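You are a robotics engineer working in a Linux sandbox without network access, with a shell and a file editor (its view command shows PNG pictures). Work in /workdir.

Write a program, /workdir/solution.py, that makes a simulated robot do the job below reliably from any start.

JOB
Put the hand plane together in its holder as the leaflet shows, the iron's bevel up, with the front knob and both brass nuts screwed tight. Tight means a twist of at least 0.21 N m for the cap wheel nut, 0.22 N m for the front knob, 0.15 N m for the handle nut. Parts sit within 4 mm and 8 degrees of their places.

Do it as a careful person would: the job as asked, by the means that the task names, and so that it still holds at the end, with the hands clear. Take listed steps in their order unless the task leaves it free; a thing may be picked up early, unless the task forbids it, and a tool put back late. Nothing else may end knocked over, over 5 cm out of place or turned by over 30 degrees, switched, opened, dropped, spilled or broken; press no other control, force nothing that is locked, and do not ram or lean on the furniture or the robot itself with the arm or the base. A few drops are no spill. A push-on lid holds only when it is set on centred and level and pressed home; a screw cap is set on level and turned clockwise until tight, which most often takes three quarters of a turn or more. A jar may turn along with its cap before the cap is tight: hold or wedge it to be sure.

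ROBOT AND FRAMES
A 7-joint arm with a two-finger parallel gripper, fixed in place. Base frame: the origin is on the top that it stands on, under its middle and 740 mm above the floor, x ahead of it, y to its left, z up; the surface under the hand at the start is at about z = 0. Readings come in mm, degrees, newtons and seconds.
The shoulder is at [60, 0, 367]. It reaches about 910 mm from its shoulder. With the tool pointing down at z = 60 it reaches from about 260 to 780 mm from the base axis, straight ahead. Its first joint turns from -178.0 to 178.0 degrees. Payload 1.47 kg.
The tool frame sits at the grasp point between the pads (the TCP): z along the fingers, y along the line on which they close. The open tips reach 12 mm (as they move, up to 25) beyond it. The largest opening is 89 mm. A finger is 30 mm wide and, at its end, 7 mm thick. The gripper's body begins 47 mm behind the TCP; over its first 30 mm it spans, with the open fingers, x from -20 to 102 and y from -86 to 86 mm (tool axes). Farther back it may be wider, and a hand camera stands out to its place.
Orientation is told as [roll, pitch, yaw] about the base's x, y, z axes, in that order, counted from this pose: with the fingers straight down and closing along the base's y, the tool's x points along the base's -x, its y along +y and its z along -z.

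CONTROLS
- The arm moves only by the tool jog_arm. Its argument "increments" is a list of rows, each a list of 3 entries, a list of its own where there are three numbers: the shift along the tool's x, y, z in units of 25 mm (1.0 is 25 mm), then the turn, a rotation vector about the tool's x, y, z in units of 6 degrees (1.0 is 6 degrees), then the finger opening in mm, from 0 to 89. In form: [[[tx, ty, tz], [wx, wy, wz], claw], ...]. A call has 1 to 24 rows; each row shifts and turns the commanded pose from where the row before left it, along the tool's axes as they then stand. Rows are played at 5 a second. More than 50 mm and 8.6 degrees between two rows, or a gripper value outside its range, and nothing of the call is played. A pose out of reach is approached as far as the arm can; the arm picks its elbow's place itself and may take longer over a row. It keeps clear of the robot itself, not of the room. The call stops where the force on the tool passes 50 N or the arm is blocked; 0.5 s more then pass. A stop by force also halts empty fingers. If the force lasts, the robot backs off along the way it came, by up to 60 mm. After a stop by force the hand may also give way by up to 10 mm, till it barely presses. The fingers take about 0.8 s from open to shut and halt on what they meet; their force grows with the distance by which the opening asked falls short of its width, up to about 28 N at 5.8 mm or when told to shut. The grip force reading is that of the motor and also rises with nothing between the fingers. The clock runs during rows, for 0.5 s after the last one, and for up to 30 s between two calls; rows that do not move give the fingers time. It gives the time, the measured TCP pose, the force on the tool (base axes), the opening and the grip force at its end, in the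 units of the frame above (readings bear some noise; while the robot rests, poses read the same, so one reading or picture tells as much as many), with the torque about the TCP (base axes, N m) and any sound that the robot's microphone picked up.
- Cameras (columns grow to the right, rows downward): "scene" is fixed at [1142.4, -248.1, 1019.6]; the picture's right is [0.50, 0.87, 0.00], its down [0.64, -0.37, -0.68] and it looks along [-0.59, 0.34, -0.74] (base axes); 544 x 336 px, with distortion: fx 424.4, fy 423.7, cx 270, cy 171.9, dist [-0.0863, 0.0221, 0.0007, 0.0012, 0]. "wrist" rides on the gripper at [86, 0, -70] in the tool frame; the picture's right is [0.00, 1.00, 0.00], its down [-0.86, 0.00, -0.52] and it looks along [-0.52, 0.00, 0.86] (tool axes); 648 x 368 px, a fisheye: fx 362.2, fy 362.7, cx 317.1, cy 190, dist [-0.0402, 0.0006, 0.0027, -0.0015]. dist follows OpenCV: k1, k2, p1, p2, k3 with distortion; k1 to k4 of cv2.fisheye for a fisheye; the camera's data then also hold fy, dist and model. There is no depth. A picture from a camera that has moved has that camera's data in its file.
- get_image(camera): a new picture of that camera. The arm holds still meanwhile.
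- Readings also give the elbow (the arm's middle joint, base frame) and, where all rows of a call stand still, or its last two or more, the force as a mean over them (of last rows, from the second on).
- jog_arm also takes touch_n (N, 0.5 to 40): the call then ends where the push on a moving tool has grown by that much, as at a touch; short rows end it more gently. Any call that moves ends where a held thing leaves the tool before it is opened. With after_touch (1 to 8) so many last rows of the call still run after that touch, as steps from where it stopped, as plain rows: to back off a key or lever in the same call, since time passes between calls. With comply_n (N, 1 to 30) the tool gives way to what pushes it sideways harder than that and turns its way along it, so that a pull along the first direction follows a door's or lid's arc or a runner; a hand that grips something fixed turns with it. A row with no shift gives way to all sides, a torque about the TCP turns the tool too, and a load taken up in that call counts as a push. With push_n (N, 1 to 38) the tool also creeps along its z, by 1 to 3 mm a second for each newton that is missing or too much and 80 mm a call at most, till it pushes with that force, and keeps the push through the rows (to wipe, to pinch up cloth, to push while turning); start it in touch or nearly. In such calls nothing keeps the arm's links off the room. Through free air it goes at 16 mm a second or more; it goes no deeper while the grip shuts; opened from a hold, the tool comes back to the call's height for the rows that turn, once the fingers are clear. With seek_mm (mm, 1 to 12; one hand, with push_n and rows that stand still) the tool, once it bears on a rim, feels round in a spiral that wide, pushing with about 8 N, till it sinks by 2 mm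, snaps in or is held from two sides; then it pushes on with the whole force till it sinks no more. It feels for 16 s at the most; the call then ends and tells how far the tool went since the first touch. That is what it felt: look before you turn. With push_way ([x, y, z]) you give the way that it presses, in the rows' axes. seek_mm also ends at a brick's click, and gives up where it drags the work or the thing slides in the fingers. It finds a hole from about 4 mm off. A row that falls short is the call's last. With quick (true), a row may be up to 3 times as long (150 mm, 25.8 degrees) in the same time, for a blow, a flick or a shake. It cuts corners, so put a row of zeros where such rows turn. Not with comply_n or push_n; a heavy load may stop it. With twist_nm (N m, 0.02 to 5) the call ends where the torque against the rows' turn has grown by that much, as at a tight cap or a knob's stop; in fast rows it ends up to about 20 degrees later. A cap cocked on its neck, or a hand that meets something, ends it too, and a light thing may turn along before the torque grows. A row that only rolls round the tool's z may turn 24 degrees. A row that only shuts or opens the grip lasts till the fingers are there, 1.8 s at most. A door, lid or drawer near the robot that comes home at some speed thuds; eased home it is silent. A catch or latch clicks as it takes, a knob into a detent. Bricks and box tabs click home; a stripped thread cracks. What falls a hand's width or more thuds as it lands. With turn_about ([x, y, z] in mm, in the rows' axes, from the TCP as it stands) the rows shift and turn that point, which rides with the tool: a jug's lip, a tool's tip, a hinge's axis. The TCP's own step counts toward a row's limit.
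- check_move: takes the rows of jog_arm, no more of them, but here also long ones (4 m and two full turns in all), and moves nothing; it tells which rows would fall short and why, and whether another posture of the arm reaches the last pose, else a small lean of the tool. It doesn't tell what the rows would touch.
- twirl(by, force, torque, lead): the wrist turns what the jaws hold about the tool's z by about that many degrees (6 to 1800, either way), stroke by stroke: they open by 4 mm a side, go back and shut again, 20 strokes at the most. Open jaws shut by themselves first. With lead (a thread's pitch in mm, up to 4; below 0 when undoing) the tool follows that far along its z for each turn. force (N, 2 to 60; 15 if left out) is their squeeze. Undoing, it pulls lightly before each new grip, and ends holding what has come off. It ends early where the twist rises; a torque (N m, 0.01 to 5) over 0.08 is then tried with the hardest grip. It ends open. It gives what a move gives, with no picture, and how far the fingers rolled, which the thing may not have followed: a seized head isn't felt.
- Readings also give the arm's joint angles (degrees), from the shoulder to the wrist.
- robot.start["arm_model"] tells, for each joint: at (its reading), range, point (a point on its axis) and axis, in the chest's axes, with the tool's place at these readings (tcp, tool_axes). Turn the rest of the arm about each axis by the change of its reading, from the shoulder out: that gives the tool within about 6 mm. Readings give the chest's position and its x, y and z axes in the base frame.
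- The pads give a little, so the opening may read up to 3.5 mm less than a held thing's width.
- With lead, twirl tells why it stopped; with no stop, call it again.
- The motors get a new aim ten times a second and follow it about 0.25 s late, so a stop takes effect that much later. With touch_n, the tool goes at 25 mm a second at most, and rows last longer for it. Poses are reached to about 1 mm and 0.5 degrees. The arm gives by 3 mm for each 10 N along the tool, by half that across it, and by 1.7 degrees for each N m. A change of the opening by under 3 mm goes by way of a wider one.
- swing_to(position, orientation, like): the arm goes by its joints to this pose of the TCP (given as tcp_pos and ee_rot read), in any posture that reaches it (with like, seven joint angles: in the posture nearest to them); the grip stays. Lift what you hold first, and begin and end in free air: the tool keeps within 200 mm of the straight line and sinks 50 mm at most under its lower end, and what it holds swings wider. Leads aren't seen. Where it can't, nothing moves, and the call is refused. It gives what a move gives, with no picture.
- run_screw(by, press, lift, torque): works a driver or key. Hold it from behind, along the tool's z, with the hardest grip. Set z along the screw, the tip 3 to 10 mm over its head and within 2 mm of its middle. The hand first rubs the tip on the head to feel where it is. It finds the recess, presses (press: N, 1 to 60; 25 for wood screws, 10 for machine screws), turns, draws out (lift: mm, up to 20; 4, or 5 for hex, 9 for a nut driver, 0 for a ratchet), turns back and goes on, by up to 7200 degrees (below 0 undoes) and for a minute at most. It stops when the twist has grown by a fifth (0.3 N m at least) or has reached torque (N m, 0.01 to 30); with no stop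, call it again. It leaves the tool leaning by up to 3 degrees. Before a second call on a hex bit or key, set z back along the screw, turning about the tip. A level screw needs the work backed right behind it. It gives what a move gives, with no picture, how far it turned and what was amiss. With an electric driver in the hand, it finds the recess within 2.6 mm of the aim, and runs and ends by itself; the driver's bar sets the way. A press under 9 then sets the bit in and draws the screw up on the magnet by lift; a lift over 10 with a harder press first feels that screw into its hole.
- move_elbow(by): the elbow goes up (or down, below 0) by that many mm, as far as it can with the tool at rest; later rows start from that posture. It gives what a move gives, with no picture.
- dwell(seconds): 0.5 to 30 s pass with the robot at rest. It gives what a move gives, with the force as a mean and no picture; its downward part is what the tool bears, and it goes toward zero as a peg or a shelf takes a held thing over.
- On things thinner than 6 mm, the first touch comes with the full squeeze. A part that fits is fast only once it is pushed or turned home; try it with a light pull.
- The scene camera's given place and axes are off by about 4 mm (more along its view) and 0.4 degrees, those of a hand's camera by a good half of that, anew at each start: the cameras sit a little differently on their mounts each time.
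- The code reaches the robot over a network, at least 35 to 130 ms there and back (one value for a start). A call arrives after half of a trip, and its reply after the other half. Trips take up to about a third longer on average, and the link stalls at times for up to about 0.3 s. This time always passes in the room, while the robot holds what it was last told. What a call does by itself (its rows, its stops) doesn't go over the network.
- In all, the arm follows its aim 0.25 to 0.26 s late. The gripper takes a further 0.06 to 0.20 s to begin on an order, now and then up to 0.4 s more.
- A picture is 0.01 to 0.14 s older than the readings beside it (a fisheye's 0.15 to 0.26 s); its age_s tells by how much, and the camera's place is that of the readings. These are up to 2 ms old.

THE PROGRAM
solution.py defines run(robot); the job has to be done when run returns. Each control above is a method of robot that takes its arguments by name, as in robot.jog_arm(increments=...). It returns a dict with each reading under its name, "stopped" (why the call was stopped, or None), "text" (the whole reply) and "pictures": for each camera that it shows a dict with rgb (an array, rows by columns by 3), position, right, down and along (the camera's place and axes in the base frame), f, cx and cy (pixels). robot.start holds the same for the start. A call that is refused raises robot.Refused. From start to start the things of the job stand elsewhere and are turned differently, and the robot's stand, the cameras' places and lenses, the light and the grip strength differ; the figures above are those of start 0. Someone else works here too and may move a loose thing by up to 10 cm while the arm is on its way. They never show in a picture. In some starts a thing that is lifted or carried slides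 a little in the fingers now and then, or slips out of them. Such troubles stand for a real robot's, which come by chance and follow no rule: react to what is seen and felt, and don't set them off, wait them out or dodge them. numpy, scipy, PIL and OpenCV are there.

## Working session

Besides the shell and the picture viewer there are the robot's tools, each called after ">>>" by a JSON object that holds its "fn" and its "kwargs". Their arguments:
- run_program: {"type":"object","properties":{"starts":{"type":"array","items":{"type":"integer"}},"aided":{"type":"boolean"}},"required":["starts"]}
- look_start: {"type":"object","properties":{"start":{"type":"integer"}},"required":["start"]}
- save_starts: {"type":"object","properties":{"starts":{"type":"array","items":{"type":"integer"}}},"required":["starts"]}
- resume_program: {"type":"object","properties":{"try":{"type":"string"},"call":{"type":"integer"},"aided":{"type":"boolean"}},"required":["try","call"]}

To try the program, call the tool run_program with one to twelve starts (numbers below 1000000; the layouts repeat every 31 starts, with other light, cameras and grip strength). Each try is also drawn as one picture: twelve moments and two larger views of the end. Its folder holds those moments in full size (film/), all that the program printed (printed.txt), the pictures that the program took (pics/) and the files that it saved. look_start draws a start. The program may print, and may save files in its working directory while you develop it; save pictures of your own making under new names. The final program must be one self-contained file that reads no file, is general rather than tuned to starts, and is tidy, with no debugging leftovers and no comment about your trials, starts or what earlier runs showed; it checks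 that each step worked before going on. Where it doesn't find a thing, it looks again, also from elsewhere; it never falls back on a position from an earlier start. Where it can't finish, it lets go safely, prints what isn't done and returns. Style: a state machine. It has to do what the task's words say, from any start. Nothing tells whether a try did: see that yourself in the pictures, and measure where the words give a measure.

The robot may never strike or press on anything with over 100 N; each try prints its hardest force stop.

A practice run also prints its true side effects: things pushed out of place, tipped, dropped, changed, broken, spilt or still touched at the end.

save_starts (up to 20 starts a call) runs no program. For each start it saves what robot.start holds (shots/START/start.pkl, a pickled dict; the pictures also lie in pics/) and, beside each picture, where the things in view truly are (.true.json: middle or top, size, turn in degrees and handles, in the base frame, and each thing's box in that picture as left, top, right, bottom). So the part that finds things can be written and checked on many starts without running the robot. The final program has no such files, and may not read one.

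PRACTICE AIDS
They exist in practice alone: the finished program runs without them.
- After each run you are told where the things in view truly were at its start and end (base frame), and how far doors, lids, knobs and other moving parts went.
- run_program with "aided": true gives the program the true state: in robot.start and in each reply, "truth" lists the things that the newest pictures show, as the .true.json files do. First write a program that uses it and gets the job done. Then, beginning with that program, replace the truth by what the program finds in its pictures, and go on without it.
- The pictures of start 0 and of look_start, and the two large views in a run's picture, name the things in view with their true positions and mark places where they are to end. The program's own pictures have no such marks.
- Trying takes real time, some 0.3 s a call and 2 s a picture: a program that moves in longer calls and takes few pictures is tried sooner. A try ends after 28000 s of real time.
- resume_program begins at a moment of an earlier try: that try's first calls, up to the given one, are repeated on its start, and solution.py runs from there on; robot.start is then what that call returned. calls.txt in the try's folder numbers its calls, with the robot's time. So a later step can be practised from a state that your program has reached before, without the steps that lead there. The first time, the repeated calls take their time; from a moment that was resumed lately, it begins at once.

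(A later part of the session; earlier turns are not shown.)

```bash
cd /workdir; ls dev; wc -l dev/m*.py
```

```text
ba.py
base0.py
build.py
cal005.pkl
cam.py
dig.sh
e1.py
e10.py
e11.py
e12.py
e13.py
e2.py
e3.py
e4.py
e5.py
e6.py
e7.py
e8.py
e9.py
ed.py
fit1.py
fit2.py
fit3.py
fit4.py
lib.py
m1_geom.py
m2_parts.py
m3_vision.py
m4_plan.py
m5_arm.py
m6_job.py
m9_debug.py
rep.sh
sh.py
shape.py
t10.py
t11.py
t12.py
t13.py
t14.py
t15.py
t16.py
t17.py
t18.py
t19.py
t2.py
t20.py
t21.py
t22.py
t23.py
t24.py
t25.py
t26.py
t27.py
t3.py
t5.py
t6.py
t7.py
t8.py
t9.py
t_plan.py
truth.py
x1.py
x2.py
x3.py
x4.py
x5.py
x6.py
x7.py
z1.py
z2.py
   119 dev/m1_geom.py
   228 dev/m2_parts.py
   569 dev/m3_vision.py
   308 dev/m4_plan.py
    99 dev/m5_arm.py
   604 dev/m6_job.py
   158 dev/m9_debug.py
  2085 total
```

```bash
cd /workdir; cat dev/m6_job.py
```

```text
# ---------------------------------------------------------------- the job

SETBACKS_PER_PART, APPROACHES_PER_PART = 12, 30
FIRM_STROKES, FIRM_STEPS, FIRM_STEP, FIRM_MARGIN = 4, 24, 1.5, 1.3
SEARCH_OFFSETS = np.vstack([np.zeros((1, 3)), ring((0, 0, 0), 0.9, n=6)[[0, 3, 1, 4, 2, 5]], ring((0, 0, 0), 1.8, n=8)])
SWEEPS = ((0, -90, (400, 450)), (-60, -200, (330, 400)), (60, 20, (330, 400)))


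def bearing(point):
    return np.degrees(np.arctan2(point[1], point[0] - SHOULDER[0]))


class Job:
    """The state machine. Each state is a method that returns the next state, or raises Trouble."""

    def __init__(self, robot):
        self.robot, self.arm, self.world = robot, Arm(robot), World(Chain(robot.start))
        self.views, self.record = [], []
        self.begin_part()

    def begin_part(self):
        self.grasp = self.hold = None
        self.failed, self.setbacks, self.approaches = [], 0, 0
        self.stood, self.tight, self.thread_left, self.axis = True, False, THREAD_LENGTH, Z

    @property
    def part(self):
        return PARTS[len(self.world.fitted)]

    @property
    def seat(self):
        return self.world.plane @ self.part.seat

    @property
    def held(self):
        """The held part's pose in the tool's frame, or None."""
        return self.hold and self.hold.pose

    def run(self, state):
        while state:
            try:
                state = state()
            except Exception as trouble:
                print(f"{self.part.name}: {trouble}")
                self.setbacks += 1
                if self.setbacks <= SETBACKS_PER_PART:
                    state = self.recover
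                else:
                    state = None if state == self.give_up else self.give_up
        left = [part.name for part in PARTS if part not in self.world.fitted]
        print("Not fitted: " + ", ".join(left) if left else "The plane is assembled.")

    # -- ways and views

    def cloud(self):
        """Points on the hand and on what it holds, in the tool's frame."""
        points = hand_points(round(self.arm.width))
        return points if self.held is None else np.vstack([points, apply(self.held, self.part.cloud)])

    def plain_posture(self):
        """Joint angles with the hand high over the bench and each joint far from its limits."""
        holder = self.world.holder
        way = 10 if holder is None else bearing(apply(holder, (0, -150, 0)))
        return np.array([way, -8, 0, 118, 0, 70, np.clip(self.arm.joints[6], -140, 140)])

    def unwind(self):
        """Takes the arm joint by joint to the plain posture."""
        arm, world = self.arm, self.world
        arm.aim = arm.tool
        stopped = arm.line(raised(arm.tool, max(280 - arm.tool[2, 3], 0)), still=2)
        q, plain = arm.joints, self.plain_posture()
        poses = world.chain.poses_through([q, np.r_[plain[:4], q[4:]], plain])
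        room = min(world.clearance(apply(pose, self.cloud())) for pose in poses)
        if stopped or room < 10 or arm.play(poses, still=2):
            raise Trouble("the arm is twisted and does not get free")
        note("unwound", q, arm.now["joint angles"])
        if np.abs(arm.now["joint angles"] - plain).max() > 40:
            arm.call("swing_to", position=arm.now["tcp_pos"], orientation=arm.now["ee_rot"], like=plain.tolist())
            note("swung", arm.now["joint angles"], arm.now["stopped"])

    def travel(self, goal, opening=None):
        """Goes to a pose by a free way. Returns False if there is none."""
        arm, world, holding = self.arm, self.world, self.hold is not None
        cloud = self.cloud() if opening is None else np.vstack([self.cloud(), hand_points(opening)])
        if arm.control in (None, "jog_arm") and world.clearance(apply(arm.tool, self.cloud())) > 10:
            if abs(arm.joints[4]) > 100 or arm.flipped and not holding:
                self.unwind()
            elif abs(np.prod(np.sin(np.radians(arm.joints[1:3])))) > 0.2:
                arm.call("move_elbow", by=200)
        way = world.route(arm.tool, arm.joints, goal, cloud, holding)
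        plain = world.chain.forward(self.plain_posture())[0]
        if way is None and world.route(arm.tool, arm.joints, plain, cloud, False) is None:
            self.unwind()
            way = world.route(arm.tool, arm.joints, goal, cloud, holding)
        if way is None:
            return False
        arm.aim, arm.claw = arm.tool, arm.claw if opening is None else opening
        if arm.play(way[1::2] or way, still=2):
            raise Trouble(f"the arm was stopped on its way ({arm.now['stopped']})")
        if norm(untwist(inv(goal) @ arm.tool)) > 8:
            raise Trouble("the arm did not get where it was sent")
        return True

    def look_at(self, target, yaws, elevations, distances):
        """A picture of a point from the first of these places that the arm gets to, in a list."""
        for distance, elevation, yaw in itertools.product(distances, elevations, yaws):
            pose = camera_pose(target, yaw, elevation, distance)
            if self.world.posture(pose, hand_points(89), 20) is not None and self.travel(pose, 89):
                return [self.arm.look()]
        return []

    def look_down(self, target, distances, turn=0):
        yaws = bearing(target) + turn + np.array([0, 40, -40, 90, -90])
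        return self.look_at(target, yaws, (75, 60, 90, 50), distances)

    def sweep(self, turn, y, distances):
        """Pictures along the whole bench."""
        targets = [apply(self.world.holder, (x, y, 0)) for x in (-290, 0, 290)]
        targets.sort(key=lambda t: norm(t - self.arm.tool[:3, 3]))
        return [view for target in targets for view in self.look_down(target, distances, turn)]

    def picture_plane(self):
        """New pictures from the places of the last record of the plane, each linked to its earlier one."""
        views = []
        for before in sorted(self.record, key=lambda v: norm((v.tool - self.arm.tool)[:3, 3])):
            if self.travel(before.tool, 89):
                self.arm.settle(before.tool, 1.0, 2)
                views.append(self.arm.look())
                views[-1].before = before
        return views

    def take_stock(self, views, least):
        """Notes where loose parts stand in these views. Returns those that were seen."""
        world, found = self.world, {}
        wanted = [part for part in PARTS if part not in world.fitted]
        seen = sorted((s for view in views for s in sightings(view, world, wanted)), key=lambda s: -s[0])
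        for score, part, pose in seen:
            if (part not in found and score > (least if part is self.part else max(least, 0.7 * (part in world.loose)))
                    and all(norm((pose - other)[:2, 3]) > 22 for other in found.values())):
                found[part] = pose
        note("stock", *["%s %.2f%s" % (p.name, k, "" if p in found and found[p] is q else "-") for k, p, q in seen if k > 0.5][:14])
        world.loose.update(found)
        if IRON in found and world.rest is None:
            world.rest = raised(found[IRON], -REST_HEIGHT)
        return found

    # -- finding things

    def find_holder(self):
        """Finds the holder and the leaflet; looks from other places too until they show clearly."""
        arm, world = self.arm, self.world
        arm.line(raised(arm.tool, max(350 - arm.tool[2, 3], 0)), 45)
        self.views = []
        for turn in (None, 40, -30, 5):
            if turn is not None:
                place = apply(frame((SHOULDER[0], 0, 0), turn), (330, 0, 380))
                any(self.travel(tool_pose(place, turn + side)) for side in (-25, 25))
            self.views.append(arm.look())
            scene = View(self.robot.get_image(camera="scene")["pictures"]["scene"])
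            holder, leaflet, score = find_fixtures(self.views + [scene])
            if score > 0.8:
                break
        if score < 0.7:
            raise Trouble("the holder and the leaflet are not to be seen")
        world.holder, world.plane, world.leaflet = holder, holder, leaflet
        return self.survey

    def survey(self):
        """Looks over the whole bench, from other sides too while a part is missing."""
        views, self.views = self.views, []
        for sweep in SWEEPS:
            views += self.sweep(*sweep)
            if len(self.take_stock(views, 0.6)) == len(PARTS):
                break
        return self.calibrate

    def calibrate(self):
        """Measures the holder's place and the camera's seat on the hand, and makes a first record of the plane."""
        arm, world, views, record = self.arm, self.world, [], []
        for x, turn, elevations, distances in ((-125, 90, (60, 70), (190, 230)), (-125, 0, (65, 75), (190, 230)),
                                               (125, 0, (75, 65), (260, 290)), (125, 90, (60, 70), (260, 290)),
                                               (125, 180, (65, 75), (260, 290)), (-125, 180, (75, 65), (190, 230))):
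            yaws = heading(world.holder) + turn + np.array([0, 25, -25])
            views += self.look_at(apply(world.holder, (x, 0, 14)), yaws, elevations, distances)
        for turn, elevations in ((135, (55, 65)), (90, (80, 70)), (45, (55, 65))):
            yaws = heading(world.holder) + turn + np.array([0, 15, -15, 30, -30])
            record += self.look_at(apply(world.holder, (0, 0, 30)), yaws, elevations, (320, 360))
        holder, mount = world.holder, arm.mount
        for reach in (10, 4, 2):
            holder, mount, count = calibrate(views + record, holder, mount, reach)
        note("calibrated", len(views), len(record), count, untwist(inv(NOMINAL_MOUNT) @ mount), holder[:2, 3], heading(holder))
        if count < 10:
            raise Trouble("the holder's screws are not to be seen")
        world.holder, arm.mount, self.record = holder, mount, record
        note("studs", stud_contrast(views, holder), stud_contrast(views, holder @ frame(yaw=180)))
        world.plane = max((holder, holder @ frame(yaw=180)), key=lambda plane: stud_contrast(views, plane))
        return self.size_up

    def search(self):
        """Looks for the part round the place where it was last, then on the plane, then all over the bench."""
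        world, tried = self.world, []
        last = world.loose.pop(self.part, self.arm.tool)[:3, 3] * (1, 1, 0)
        near_plane = PLANE.distance(world.plane, last[None])[0] < 60
        looks = [lambda: self.look_down(last, (330, 380, 430)), self.picture_plane][::-1 if near_plane else 1]
        for look in looks + [functools.partial(self.sweep, *sweep) for sweep in SWEEPS]:
            views = look()
            for spot in sorted(clues(views, world, self.part), key=lambda s: norm((s - last)[:2])):
                if all(norm(spot - other) > 35 for other in tried):
                    tried.append(spot)
                    if self.examine(spot, [view for view in views if view.before]):
                        return self.resume
        world.loose.clear()
        self.take_stock(views, 0.6)
        raise Trouble("it is not to be seen")

    def examine(self, spot, plane_views):
        """Looks at a spot from all round. Returns whether the part is there, and notes how it lies."""
        world, part, views = self.world, self.part, []
        note("examine", spot)
        if PLANE.distance(world.plane, spot[None])[0] < part.size / 2 + 15:
            views = list(plane_views) or self.picture_plane()
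        for turn in (-100, 20, 140):
            views += self.look_at(spot, bearing(spot) + turn + np.array([0, 30, -30, 60, -60, 100, -100]),
                                  (58, 68, 48, 38), part.size + np.array([190, 250]))
        score, pose = find_pose(views, world, part, spot)
        note("found", score, *[v.index for v in views])
        if score < 0.5:
            return False
        note(*[show(view, part, pose) for view in views][:0])
        if part is HANDLE_NUT and pose[:3, 2] @ self.axis < 0:
            pose = pose @ NUT_REVERSED
        self.axis = pose[:3, 2]
        if world.stands(part, pose):
            pose = frame((*pose[:2, 3], world.height_of(part, pose[:3, 3])), heading(pose))
        world.loose[part] = pose
        return True

    def in_seat(self, pose, above=0.0):
        """Whether the part at this pose is in its seat, or at most that far straight above it."""
        off = apply(pose, self.part.middle) - apply(self.seat, self.part.middle)
        return norm(off - np.clip(off[2], 0, above) * Z) < 2.5 and angle_between(self.part, pose, self.seat) < 6

    def resume(self):
        """Goes on according to where the part was found."""
        pose = self.world.loose[self.part]
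        if self.in_seat(pose) and (self.tight or not self.part.round):
            self.views = self.picture_plane()
            return self.book
        return self.regrip if self.part.round and self.in_seat(pose, THREAD_LENGTH) else self.approach

    # -- taking a part

    def choose_grasp(self, pose):
        """The grasps that the hand gets to, the best first. Fetches like those that failed are left out."""
        world, part, yaw = self.world, self.part, split_turn(self.arm.tool)[1]
        if world.stands(part, pose):
            fitting = sorted(part.grasps, key=lambda g: (
                not part.round and world.chain.solve(self.seat @ g.tool) is None,
                g.cost + abs(wrap(split_turn(pose @ g.tool)[1] - yaw)) / 400))
            yield from (grasp for grasp in fitting if can_pick(world, part, pose, grasp))
        others = [grasp for grasp in fetches(part, pose)
                  if all(norm(untwist(inv(tool) @ pose @ grasp.tool)) > 18 for tool in self.failed)]
        for margin in (3, 1):
            yield from (grasp for grasp in others if can_pick(world, part, pose, grasp, margin))

    def size_up(self):
        """Sees from both sides which way round a standing part is."""
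        world, part, views = self.world, self.part, []
        if part not in world.loose:
            return self.search
        if part.round:
            return self.approach
        pose = world.loose[part]
        for side in (90, -90):
            views += self.look_at(apply(pose, part.middle), heading(pose) + side + np.array([0, 25, -25, 50, -50]),
                                  (65, 55, 78), part.size + np.array([110, 160]))
        return self.approach if part in self.take_stock(views, 0.6) else self.search

    def approach(self):
        """Goes over the part and sees that it is still there."""
        arm, world, part = self.arm, self.world, self.part
        self.approaches += 1
        if self.approaches > APPROACHES_PER_PART:
            return self.give_up
        pose = world.loose[part]
        for grasp in itertools.islice(self.choose_grasp(pose), 8):
            tool = pose @ grasp.tool
            if any(self.travel(hover_over(tool, h), grasp.opening) for h in (100, 70)) and arm.reaches(tool):
                break
        else:
            return self.nudge
< truncated lines 292-308 >
...    arm, world, part = self.arm, self.world, self.part
        for first, last in itertools.islice(pushes(world, part, world.loose[part]), 8):
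            if self.travel(raised(first, 50), 0):
                break
        else:
            raise Trouble("the hand does not get to it")
        note("push", apply(inv(world.plane), first[:3, 3]), apply(inv(world.plane), last[:3, 3]))
        if arm.line(first, 5, touch_n=4):
            raise Trouble("the fingers met something on the way to it")
        arm.line(last, 3, touch_n=6)
        self.failed.clear()
        self.lift()
        return self.search

    def locate(self, view, pose):
        """Refines the part's place and heading on a close picture."""
        part, level = self.part, frame(pose[:3, 3])
        lying = inv(level) @ pose
        pieces, marks = ([apply(lying, points) for points in group] for group in (part.pieces, part.marks))
        spread = bench_spread(part) if self.stood else (0.5, 0.5, 0, 0, 0, 1)
        away = np.cross(view.pose[:3, 0], Z)
        starts = [frame(away / norm(away) * shift) @ level for shift in ((0, -3, 3, -6, 6) if self.stood else (0,))]
        fits = [fit_edges([view], pieces, marks, start, spread, (3, 2, 2), on_mat=self.stood) for start in starts]
        level, share = max(fits, key=lambda fit: fit[1])
        note("located", level[:2, 3], heading(level @ lying), share)
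        show(view, part, level @ lying)
        if share < (0.35 if self.stood else 0.2):
            raise Trouble("it does not lie where it was seen")
        self.world.loose[part] = level @ lying

    def pick(self):
        """Grips the part, checks the grip by its width, and lifts it."""
        arm, world, part, grasp = self.arm, self.world, self.part, self.grasp
        arm.line(hover_over(world.loose[part] @ grasp.tool, 45), still=2)
        self.locate(arm.look(), world.loose[part])
        tool = world.loose[part] @ grasp.tool
        self.failed.append(tool)
        if not arm.line(hover_over(tool, 2), 8, touch_n=4):
            arm.line(tool, still=1)
            arm.settle(tool, (0.6, 1.0, 0.5))
        if norm((arm.tool - tool)[:3, 3]) > 5:
            note("short", untwist(inv(tool) @ arm.tool), arm.now["contact_force"])
            raise Trouble("the fingers did not get to it")
        arm.grip(0, 2)
        note("gripped", arm.width, arm.now["grip_force"], arm.now["contact_force"], untwist(inv(tool) @ arm.tool))
        if arm.width < 1.5 or abs(arm.width - grasp.width) > (3 if grasp in part.grasps else 7):
            raise Trouble("the fingers did not close on it")
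        self.hold = Hold(arm.look(), part, twist(untwist(inv(arm.tool) @ tool) * (1, 0, 1, 0, 1, 0)) @ inv(grasp.tool))
        self.tight = False
        del world.loose[part]
        self.lift()
        self.failed.clear()
        note("lifted", arm.width, arm.now["contact_force"])
        return self.carry if grasp in part.grasps else self.put_down

    def lift(self):
        """Raises the hand, straight up if it can, until it and what it holds are clear."""
        arm, world = self.arm, self.world
        for _ in range(6):
            points = apply(arm.tool, self.cloud())
            if world.clearance(points) > 12 and points[:, 2].min() > 40:
                return
            ways = [raised(arm.tool, 45), raised(hover_over(arm.tool, 30), 20), hover_over(arm.tool, 45)]
            least = min(world.clearance(points) - 1, 5)
            goal = next((w for w in ways if world.posture(w, self.cloud(), least) is not None), ways[0])
            arm.aim = arm.tool
            if arm.line(goal, 5, touch_n=12):
                raise Trouble(f"the hand was stopped in lifting ({arm.now['stopped']})")

    def check_hold(self):
        """Sees how the part lies in the fingers now. Returns how sure that is, about 1 at best."""
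        if self.arm.width < 1.5:
            raise Trouble("it has slipped out of the fingers")
        return self.hold.follow(self.arm.look())

    def release_poses(self):
        """The tool's poses for setting the held part on open mat, where it can be taken afresh."""
        world, part, here = self.world, self.part, self.arm.tool
        costs, turns = releases(part, self.held, self.grasp)
        spots = apply(world.holder, [(x, y, 0) for x in range(-330, 331, 30) for y in range(-360, -109, 25)])
        stretch = np.abs(norm(spots[:, :2] - SHOULDER[:2]) - 480)
        room = np.array([world.clearance(spot[None] + 10 * Z) for spot in spots]) - part.size / 2
        order = norm(spots - here[:3, 3]) / 4 + stretch / 3 - np.minimum(room, 80)
        spots = [spots[i] for i in np.argsort(order) if room[i] > 30 and stretch[i] < 140][:40]
        for turn in turns[np.argsort(costs)[[0, 2, 6, 15, 40]]]:
            for spot, swing in itertools.product(spots, (0, 30, -30, 60, -60, 90, -90, 135, -135, 180)):
                tool = frame(spot, split_turn(here)[1] - split_turn(turn)[1] + swing) @ turn
                pose = frame((*(tool @ self.held)[:2, 3], 0), heading(tool @ self.held))
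                if (world.posture(raised(tool, 3), hand_points(self.grasp.opening), 8) is not None
                        and (tilt_of(tool @ self.held) > 20
                             or any(can_pick(world, part, pose, g) for g in part.grasps[:None if part.round else 1]))):
                    yield tool

    def put_down(self):
        """Sets the part down as nearly upright as the hand can."""
        arm, world, part = self.arm, self.world, self.part
        self.check_hold()
        for tool in itertools.islice(self.release_poses(), 30):
            if self.travel(raised(tool, 30)):
                break
        else:
            raise Trouble("there is no room to set it down")
        if not arm.line(raised(tool, 6), 5, touch_n=4):
            arm.line(raised(tool, -4 - abs(self.hold.slid)), 2, touch_n=3)
        pose = arm.tool @ self.held
        self.axis = pose[:3, 2]
        note("put down", untwist(inv(tool) @ arm.tool), "tilt", tilt_of(pose), "low", apply(pose, part.corners)[:, 2].min())
        for opening in (min(arm.width + 4, 89), self.grasp.opening):
            arm.grip(opening, 2)
        self.hold = None
        arm.line(hover_over(arm.tool, 40), 8)
        self.lift()
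        world.loose[part] = frame((*pose[:2, 3], 0), heading(pose))
        return self.size_up if self.stood and tilt_of(pose) < 15 else self.search

    # -- fitting a part

    def seat_tool(self, gap, offset=(0, 0, 0)):
        """The tool's pose with the held part that far over its seat."""
        seat = frame(offset) @ raised(self.seat, gap)
        if self.part.round:
            seat = frame(seat[:3, 3], heading(self.world.holder) + 90 - split_turn(inv(self.held))[1])
        return seat @ inv(self.held)

    def gap(self):
        """How far the held part's nose is over its seat."""
        return (apply(self.arm.tool @ self.held, self.part.nose) - apply(self.seat, self.part.nose))[2]

    def carry(self):
        """Brings the held part over its seat."""
        hover = self.seat_tool(self.part.rims[0] + 14)
        while self.world.clearance(apply(hover, self.cloud())) < 10 and hover[2, 3] < 400:
            hover = raised(hover, 5)
        if not self.travel(hover):
            raise Trouble("there is no way to its seat")
        return self.insert

    def lower(self, offset):
        """Lowers the held part slowly past each rim. Returns whether it got to its seat or thread."""
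        arm, part = self.arm, self.part
        end = THREAD_LENGTH * part.round
        for rim in part.rims:
            for _ in range(3):
                if self.gap() < rim + 2.5 or not arm.line(self.seat_tool(rim + 1.5, offset), 4, touch_n=12):
                    break
            arm.line(self.seat_tool(rim - 4, offset), 0.5, touch_n=15)
            note("rim", rim, (apply(inv(self.world.plane) @ arm.tool @ self.held, part.nose) - apply(part.seat, part.nose)), arm.now["contact_force"])
            self.check_hold()
            if self.gap() > max(rim - 2, end + 1.2):
                return False
        if self.gap() > end + 1:
            arm.line(self.seat_tool(end, offset), 1.5, touch_n=10)
            note("end", (apply(inv(self.world.plane) @ arm.tool @ self.held, part.nose) - apply(part.seat, part.nose)), arm.now["contact_force"])
            self.check_hold()
        return self.gap() < end + 2.5

    def feel_thread(self, offset):
        """Presses the handle nut lightly on its thread. If it slides past, it is upside down."""
        self.arm.line(self.seat_tool(THREAD_LENGTH - 5, offset), 0.5, touch_n=5)
        self.check_hold()
        if self.gap() < THREAD_LENGTH - 2.5:
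            self.hold = Hold(self.arm.look(), self.part, self.held @ NUT_REVERSED)
            raise Trouble("it is upside down")

    def insert(self):
        """Puts the part into its seat; where it catches, lifts it and tries a little aside."""
        arm, part = self.arm, self.part
        if self.check_hold() < 0.78 or self.hold.shifted(14, 8) or abs(arm.width - self.grasp.width) > 4:
            raise Trouble("it has shifted in the fingers")
        for offset in SEARCH_OFFSETS:
            arm.close_in([self.seat_tool(part.rims[0] + height, offset) for height in (9, 7, 5, 3.5, 2)])
            if self.lower(offset):
                self.thread_left, self.axis = THREAD_LENGTH, Z
                if part is HANDLE_NUT:
                    self.feel_thread(offset)
                return self.tighten if part.round else self.release
            arm.line(raised(arm.aim, part.rims[0] + 6 - self.gap()), 5)
            self.check_hold()
            if self.hold.shifted(9, 2):
                raise Trouble("it has shifted in the fingers")
        raise Trouble("it does not go into its seat")

    def regrip(self):
        """Brings the open fingers round a part that sits on its thread."""
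        arm, part = self.arm, self.part
        self.grasp = part.grasps[0]
        self.thread_left = np.clip((self.world.loose[part] - self.seat)[2, 3], 0, THREAD_LENGTH)
        tool = tool_pose((self.seat @ self.grasp.tool)[:3, 3] + self.thread_left * Z, heading(self.world.holder) + 90)
        if not self.travel(raised(tool, 60), self.grasp.opening):
            raise Trouble("there is no way to its seat")
        if arm.line(tool, 5, touch_n=6):
            raise Trouble("the fingers met something on the way to it")
        arm.settle(tool)
        return self.tighten

    def tighten(self):
        """Screws the part down until the twist rises."""
        arm, part, turned = self.arm, self.part, 0.0
        self.hold, self.world.loose[part] = None, self.seat
        while turned < 360 * (THREAD_LENGTH / THREAD_PITCH + 2):
            stopped = arm.call("twirl", by=1800 if turned else 200, force=15, torque=1.2 * part.torque,
                               lead=THREAD_PITCH)
            turned += max(arm.now["fingers rolled"], 60)
            arm.claw = arm.width
            left = max(self.thread_left - turned / 360 * THREAD_PITCH, 0)
            arm.settle(tool_pose((self.seat @ part.grasps[0].tool)[:3, 3] + left * Z, split_turn(arm.tool)[1]))
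            if stopped and "twist" in stopped:
                note("turned", turned)
                return self.firm_up
        self.axis = -self.axis
        raise Trouble("it does not get tight")

    def firm_up(self):
        """Turns the part on by small steps with the hardest grip, till the measured twist is well over what is asked."""
        arm, part, best = self.arm, self.part, 0.0
        tool = tool_pose((self.seat @ part.grasps[0].tool)[:3, 3], split_turn(arm.tool)[1])
        for _ in range(FIRM_STROKES):
            arm.grip(part.grasps[0].opening, 2)
            tool = tool @ frame(yaw=-FIRM_STEP * FIRM_STEPS * (arm.joints[6] > 0))
            arm.line(tool, still=1)
            arm.settle(tool)
            arm.grip(0, 3)
            twists = [0.0] * 3
            while best < FIRM_MARGIN * part.torque and len(twists) < FIRM_STEPS + 3:
                tool = tool @ frame(yaw=FIRM_STEP)
                if arm.line(tool):
                    raise Trouble(f"the hand was stopped in turning it ({arm.now['stopped']})")
                twists.append(arm.now["moment"][2])
                best = max(best, np.mean(twists[-4:]))
            note("firm", "best", best, "grip", arm.now["grip_force"], arm.now["contact_force"], self.true_yaw(), " ".join("%d" % round(100 * t) for t in twists[3:]))
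            if best >= FIRM_MARGIN * part.torque:
                break
        if best < 0.9 * part.torque:
            raise Trouble("it does not get tight")
        self.tight = True
        return self.release

    def release(self):
        """Lets go of the part in its seat and raises the hand."""
        arm = self.arm
        arm.grip(max(self.grasp.width + 10, arm.width), 2)
        self.hold, self.world.loose[self.part] = None, self.seat
        arm.line(raised(arm.tool, 50), 12)
        return self.inspect

    def inspect(self):
        """Sees that the part is in its seat."""
        part, self.views = self.part, self.picture_plane()
        pose, share = fit_edges(self.views, part.pieces, part.marks, self.seat,
                                (2, 2, 2, 2, 2, 0 if part.round else 2), (4, 3, 2), on_mat=False)
        note("seated", untwist(inv(self.seat) @ pose), share, len(self.views))
        note(*[show(view, part, pose) for view in self.views][:0])
        if share < 0.5 or not self.in_seat(pose):
            raise Trouble("it is not seen in its seat")
        return self.book

    def book(self):
        """Counts the part as fitted, and keeps the last pictures as the new record of the plane."""
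        world = self.world
        for view in self.views:
            self.record[self.record.index(view.before)], view.before = view, None
        del world.loose[self.part]
        world.fitted.append(self.part)
        self.begin_part()
        return self.size_up if len(world.fitted) < len(PARTS) else None

    # -- when a step has failed

    def recover(self):
        """Gets clear, sets down what is still held, and looks for the part again."""
        arm = self.arm
        arm.aim = arm.tool
        arm.play([], 2)
        if self.hold is None or arm.width < 1.5:
            self.hold = None
            arm.grip(min(max(arm.width + 10, arm.claw), 89), 2)
        self.lift()
        if self.hold:
            return self.put_down
        return self.search if self.record else self.find_holder

    def give_up(self):
        """Sets down what is held, lets go and gets clear."""
        arm = self.arm
        if self.hold and arm.width > 1.5:
            try:
                self.put_down()
            except Trouble:
                arm.line(moved_to(arm.tool, arm.tool[:3, 3] * (1, 1, 0)), 5, touch_n=3)
        self.hold = None
        arm.grip(min(arm.width + 15, 89), 2)
        self.lift()


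def run(robot):
    job = Job(robot)
    job.run(job.find_holder)
```

```bash
cd /workdir; grep -n "handle nut" runs/039_start75/log.txt | head -80; wc -l runs/039_start75/log.txt
```

```text
4:   stock plane iron 0.98 front knob 0.98 front knob 0.96- front knob 0.96- lever cap 0.95 plane iron 0.93- lever cap 0.91- cap wheel nut 0.90 plane handle 0.89 plane iron 0.88- lever cap 0.87- handle nut 0.87 handle nut 0.87- plane handle 0.87-
13:   stock cap wheel nut 0.96 depth adjuster 0.87 mouth lever 0.75 mouth lever 0.57- handle nut 0.55-
27:   stock front knob 0.98 front knob 0.97- handle nut 0.88 depth adjuster 0.87 handle nut 0.80- depth adjuster 0.77- depth adjuster 0.53- mouth lever 0.53-
30:   stock mouth lever 0.89 handle nut 0.87 depth adjuster 0.85 mouth lever 0.63-
90:   stock handle nut 0.80 depth adjuster 0.80 mouth lever 0.60- depth adjuster 0.51-
148:   stock plane iron 0.90 plane iron 0.90- mouth lever 0.86 plane iron 0.74- plane iron 0.72- mouth lever 0.62- cap wheel nut 0.61- mouth lever 0.59- handle nut 0.56- front knob 0.55- mouth lever 0.55- mouth lever 0.52-
151:   stock front knob 0.98 plane iron 0.93 plane iron 0.80- handle nut 0.55-
167:   stock front knob 0.98 plane iron 0.94 handle nut 0.89 plane iron 0.80-
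192:   stock lever cap 0.94 lever cap 0.91- handle nut 0.62- mouth lever 0.58- lever cap 0.52- lever cap 0.51-
219:   stock cap wheel nut 0.90 mouth lever 0.90 plane handle 0.71 plane handle 0.65- front knob 0.64- mouth lever 0.63- handle nut 0.62-
247:   stock cap wheel nut 0.93 handle nut 0.51- mouth lever 0.50-
311:   stock front knob 0.97 cap wheel nut 0.91 handle nut 0.88 mouth lever 0.76 mouth lever 0.59- front knob 0.50-
344:   stock mouth lever 0.88 mouth lever 0.86- handle nut 0.67- mouth lever 0.64- mouth lever 0.60- mouth lever 0.53-
374:   stock front knob 0.95 handle nut 0.90 plane handle 0.89 plane handle 0.65-
406:   stock handle nut 0.90 plane handle 0.84 plane handle 0.84- plane handle 0.60- plane handle 0.58-
409:   stock handle nut 0.91 plane handle 0.87 plane handle 0.66-
433:[750 t=1552 v148] size_up handle nut
434:[750 t=1552 v148] approach handle nut
436:      truth handle nut [619.0, -249.0, 8.0] -85.0 0 [0.0, 15.0]
437:   stock handle nut 0.92
439:[753 t=1555 v149] pick handle nut
442:      truth handle nut [618.0, -249.0, 8.0] -84.0 0 [0.0, 15.0]
444:[761 t=1565 v151] carry handle nut
445:[762 t=1568 v151] insert handle nut
454:[772 t=1578 v154] tighten handle nut
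460:   TROUBLE tighten handle nut it does not get tight
461:handle nut: it does not get tight
462:[794 t=1895 v154] recover handle nut
463:[797 t=1900 v154] search handle nut
466:      truth handle nut [570.0, -74.0, 125.0] -85.0 0 [118.0, 133.0]
480:[820 t=1956 v160] resume handle nut
481:[820 t=1956 v160] approach handle nut
483:[822 t=1976 v160] pick handle nut
487:   TROUBLE pick handle nut the hand was stopped in lifting (stopped in row 6: the held thing left the tool; the commanded pose is now the measured one)
488:handle nut: the hand was stopped in lifting (stopped in row 6: the held thing left the tool; the commanded pose is now the measured one)
489:[831 t=1986 v162] recover handle nut
490:[833 t=1988 v162] search handle nut
491:      truth handle nut [569.0, -74.0, 125.0] -85.0 0 [118.0, 133.0]
505:[849 t=2019 v168] resume handle nut
506:[849 t=2019 v168] approach handle nut
508:[853 t=2046 v168] pick handle nut
512:   TROUBLE pick handle nut the hand was stopped in lifting (stopped in row 6: the held thing left the tool; the commanded pose is now the measured one)
513:handle nut: the hand was stopped in lifting (stopped in row 6: the held thing left the tool; the commanded pose is now the measured one)
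514:[863 t=2058 v170] recover handle nut
515:[865 t=2060 v170] search handle nut
529:[883 t=2097 v176] resume handle nut
530:[883 t=2097 v176] approach handle nut
532:[885 t=2122 v176] pick handle nut
536:   TROUBLE pick handle nut the hand was stopped in lifting (stopped in row 7: the held thing left the tool; the commanded pose is now the measured one)
537:handle nut: the hand was stopped in lifting (stopped in row 7: the held thing left the tool; the commanded pose is now the measured one)
538:[892 t=2130 v178] recover handle nut
539:[894 t=2132 v178] search handle nut
553:[909 t=2165 v184] resume handle nut
554:[909 t=2165 v184] approach handle nut
556:[911 t=2193 v184] pick handle nut
560:   TROUBLE pick handle nut the hand was stopped in lifting (stopped in row 3: the force on the tool changed by as much as was asked; the commanded pose now lies on the row's line, as far along as the tool got)
561:handle nut: the hand was stopped in lifting (stopped in row 3: the force on the tool changed by as much as was asked; the commanded pose now lies on the row's line, as far along as the tool got)
562:[924 t=2206 v186] recover handle nut
564:   TROUBLE recover handle nut the hand was stopped in lifting (stopped in row 7: the held thing left the tool; the commanded pose is now the measured one)
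565:handle nut: the hand was stopped in lifting (stopped in row 7: the held thing left the tool; the commanded pose is now the measured one)
566:[926 t=2209 v186] recover handle nut
567:[928 t=2212 v186] search handle nut
581:[944 t=2246 v192] resume handle nut
582:[944 t=2246 v192] approach handle nut
584:[946 t=2271 v192] pick handle nut
588:   TROUBLE pick handle nut the hand was stopped in lifting (stopped in row 7: the held thing left the tool; the commanded pose is now the measured one)
589:handle nut: the hand was stopped in lifting (stopped in row 7: the held thing left the tool; the commanded pose is now the measured one)
590:[954 t=2280 v194] recover handle nut
591:[956 t=2283 v194] search handle nut
592:      truth handle nut [570.0, -75.0, 125.0] -85.0 0 [118.0, 133.0]
606:[976 t=2317 v200] resume handle nut
607:[976 t=2317 v200] approach handle nut
609:[978 t=2344 v200] pick handle nut
612:      truth handle nut [569.0, -75.0, 125.0] -85.0 0 [118.0, 133.0]
614:   TROUBLE pick handle nut the hand was stopped in lifting (stopped in row 7: the held thing left the tool; the commanded pose is now the measured one)
615:handle nut: the hand was stopped in lifting (stopped in row 7: the held thing left the tool; the commanded pose is now the measured one)
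616:[991 t=2359 v202] recover handle nut
617:[993 t=2361 v202] search handle nut
618:      truth handle nut [570.0, -75.0, 125.0] -85.0 0 [118.0, 133.0]
632:[1012 t=2395 v208] resume handle nut
742 runs/039_start75/log.txt
```

```bash
cd /workdir; sed -n 433,506p runs/039_start75/log.txt | cut -c1-260; sed -n 765,800p runs/039_start75/calls.txt | cut -c1-260
```

```text
[750 t=1552 v148] size_up handle nut
[750 t=1552 v148] approach handle nut
   grasp True w 21 lean 0.00 cost 0.00 stood True
      truth handle nut [619.0, -249.0, 8.0] -85.0 0 [0.0, 15.0]
   stock handle nut 0.92
   located [ 618.68 -248.62] 0.00 0.92
[753 t=1555 v149] pick handle nut
   located [ 618.68 -248.77] 0.00 0.85
   gripped 20.80 23.20 [0.4, 0.7, 0.1] [-0.01  0.19 -0.35  0.    0.1  -0.2 ]
      truth handle nut [618.0, -249.0, 8.0] -84.0 0 [0.0, 15.0]
   lifted 20.80 [-0.4, -0.4, -0.3]
[761 t=1565 v151] carry handle nut
[762 t=1568 v151] insert handle nut
      truth-held [ 0.1 -0.1  0.5] yaw -85 tilt 0/0
   hold 0.00 0.00 match 0.87 width 20.80 gap 23.30
   rim 8.50 [-0.21  0.19  6.3 ] [-1.9, -0.6, 4.9]
      truth-held [-0.8 -0.3 -0.5] yaw -85 tilt 0/0
   hold 0.00 0.50 match 0.99 width 20.80 gap 5.80
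    #771 stopped stopped in row 4: the force on the tool changed by
      truth-held [-0.7 -0.3 -0. ] yaw -85 tilt 0/0
   hold 0.00 0.50 match 0.99 width 20.80 gap 5.80
[772 t=1578 v154] tighten handle nut
    #773 twirl {'by': 200, 'force': 15, 'torque': 0.18, 'lead': 1.0} t: 1594.1 | tcp_pos: [569.9, -75.0, 152.8] | ee_rot: [0.3, 0.0, 24.9] | mean force: [0.07, -0.02, -0.06] | moment: [-0.01, 0.0, -0.02] | gripper_width: 31.7 | fingers rolled: 200.0 | strokes:
    #775 twirl {'by': 1800, 'force': 15, 'torque': 0.18, 'lead': 1.0} t: 1663.3 | tcp_pos: [570.0, -75.3, 150.2] | ee_rot: [0.3, 0.1, -25.5] | mean force: [0.17, 0.02, 0.18] | moment: [-0.02, -0.01, -0.03] | gripper_width: 31.7 | fingers rolled: 1130.0 | strok
    #782 twirl {'by': 1800, 'force': 15, 'torque': 0.18, 'lead': 1.0} t: 1749.2 | tcp_pos: [569.7, -74.7, 146.2] | ee_rot: [-0.1, -0.7, 18.0] | mean force: [0.03, 0.1, 0.15] | moment: [0.02, -0.02, -0.04] | gripper_width: 32.0 | fingers rolled: 1037.0 | stroke
    #787 twirl {'by': 1800, 'force': 15, 'torque': 0.18, 'lead': 1.0} t: 1825.9 | tcp_pos: [570.2, -73.8, 146.7] | ee_rot: [0.0, -0.2, -41.3] | mean force: [-0.19, -0.73, -0.36] | moment: [-0.02, 0.0, -0.02] | gripper_width: 31.7 | fingers rolled: 418.0 | stro
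    #791 twirl {'by': 1800, 'force': 15, 'torque': 0.18, 'lead': 1.0} t: 1892.0 | tcp_pos: [569.6, -73.7, 146.2] | ee_rot: [0.0, -0.1, -49.3] | mean force: [-0.22, 0.82, 0.19] | moment: [0.02, 0.02, 0.0] | gripper_width: 31.7 | fingers rolled: 522.0 | strokes:
   TROUBLE tighten handle nut it does not get tight
handle nut: it does not get tight
[794 t=1895 v154] recover handle nut
[797 t=1900 v154] search handle nut
   unwound [-127.6  -87.1   68.8  104.6   81.5  109.6  175. ] [76.8, 34.1, -110.5, 115.8, 32.2, 79.5, 113.8]
   swung [-17.1, -7.9, -0.6, 117.7, -0.2, 70.4, 140.5] None
      truth handle nut [570.0, -74.0, 125.0] -85.0 0 [118.0, 133.0]
   examine [569.8  -74.99 125.2 ]
   exam 6
      hypothesis tilt 177 yaw 97 low 117.5 share 0.79 iou 0.90 [569.92 -74.32 125.16]
      hypothesis tilt 2 yaw -137 low 117.7 share 0.80 iou 0.90 [569.94 -74.36 125.31]
      hypothesis tilt 128 yaw -28 low 116.4 share 0.43 iou 0.79 [568.78 -75.18 128.54]
      hypothesis tilt 55 yaw 82 low 114.6 share 0.42 iou 0.82 [569.27 -74.75 126.98]
      hypothesis tilt 74 yaw 45 low 113.7 share 0.49 iou 0.84 [569.67 -73.67 125.45]
      hypothesis tilt 100 yaw -64 low 114.6 share 0.44 iou 0.84 [569.52 -74.59 125.76]
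      hypothesis tilt 2 yaw -137 low 117.7 share 0.78 iou 0.90 [569.87 -74.28 125.25]
      hypothesis tilt 3 yaw -137 low 117.5 share 0.78 iou 0.90 [570.   -74.42 125.3 ]
      hypothesis tilt 3 yaw -137 low 117.5 share 0.79 iou 0.89 [569.89 -74.42 125.28]
      hypothesis tilt 5 yaw -137 low 117.1 share 0.77 iou 0.90 [570.03 -74.31 125.12]
   found 0.87 154 155 156 157 158 159
[820 t=1956 v160] resume handle nut
[820 t=1956 v160] approach handle nut
   grasp False w 20.30 lean 10.17 cost 35.69 stood False
[822 t=1976 v160] pick handle nut
   located [569.82 -74.3 ] -137.27 0.77
   gripped 21.10 23.50 [-0.8, 0.5, 1.1] [-0.54 -0.33 -0.37 -0.19  0.39  0.01]
    #831 stopped stopped in row 6: the held thing left the tool; the commanded pose is now the measured one
   TROUBLE pick handle nut the hand was stopped in lifting (stopped in row 6: the held thing left the tool; the commanded pose is now the measured one)
handle nut: the hand was stopped in lifting (stopped in row 6: the held thing left the tool; the commanded pose is now the measured one)
[831 t=1986 v162] recover handle nut
[833 t=1988 v162] search handle nut
      truth handle nut [569.0, -74.0, 125.0] -85.0 0 [118.0, 133.0]
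   examine [569.8  -74.99 125.2 ]
   exam 7
      hypothesis tilt 102 yaw -114 low 114.7 share 0.44 iou 0.86 [568.67 -73.73 126.  ]
      hypothesis tilt 179 yaw -106 low 117.4 share 0.81 iou 0.94 [569.46 -74.3  124.84]
      hypothesis tilt 71 yaw 158 low 113.7 share 0.51 iou 0.87 [568.97 -74.52 125.64]
      hypothesis tilt 3 yaw 147 low 117.3 share 0.76 iou 0.93 [569.63 -74.37 124.99]
      hypothesis tilt 74 yaw 63 low 114.1 share 0.42 iou 0.85 [568.9  -73.51 125.87]
      hypothesis tilt 3 yaw -95 low 117.4 share 0.80 iou 0.94 [569.32 -74.39 125.08]
      hypothesis tilt 3 yaw -95 low 117.4 share 0.80 iou 0.95 [569.3  -74.35 125.08]
      hypothesis tilt 2 yaw -95 low 117.4 share 0.78 iou 0.94 [569.55 -74.44 125.03]
      hypothesis tilt 3 yaw -95 low 117.3 share 0.79 iou 0.94 [569.45 -74.49 125.08]
      hypothesis tilt 3 yaw -95 low 117.1 share 0.80 iou 0.93 [569.41 -74.17 124.84]
   found 0.89 162 163 164 165 166 167
[849 t=2019 v168] resume handle nut
[849 t=2019 v168] approach handle nut
765 1570.6 s jog_arm
766 1571.4 s jog_arm
767 1572.2 s jog_arm
768 1573.0 s jog_arm
769 1575.9 s jog_arm
770 1576.0 s get_image
771 1577.6 s jog_arm
772 1577.7 s get_image
773 1594.1 s twirl
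774 1595.0 s jog_arm
775 1663.3 s twirl
776 1664.3 s jog_arm
777 1665.3 s jog_arm
778 1666.2 s jog_arm
779 1667.2 s jog_arm
780 1668.2 s jog_arm
781 1669.2 s jog_arm
782 1749.2 s twirl
783 1750.2 s jog_arm
784 1751.2 s jog_arm
785 1752.2 s jog_arm
786 1753.2 s jog_arm
787 1825.9 s twirl
788 1826.9 s jog_arm
789 1827.8 s jog_arm
790 1828.8 s jog_arm
791 1892.0 s twirl
792 1893.0 s jog_arm
793 1894.0 s jog_arm
794 1895.0 s jog_arm
795 1896.0 s jog_arm
796 1897.3 s jog_arm
797 1899.7 s jog_arm
798 1901.5 s jog_arm
799 1907.0 s jog_arm
800 1912.3 s jog_arm
```

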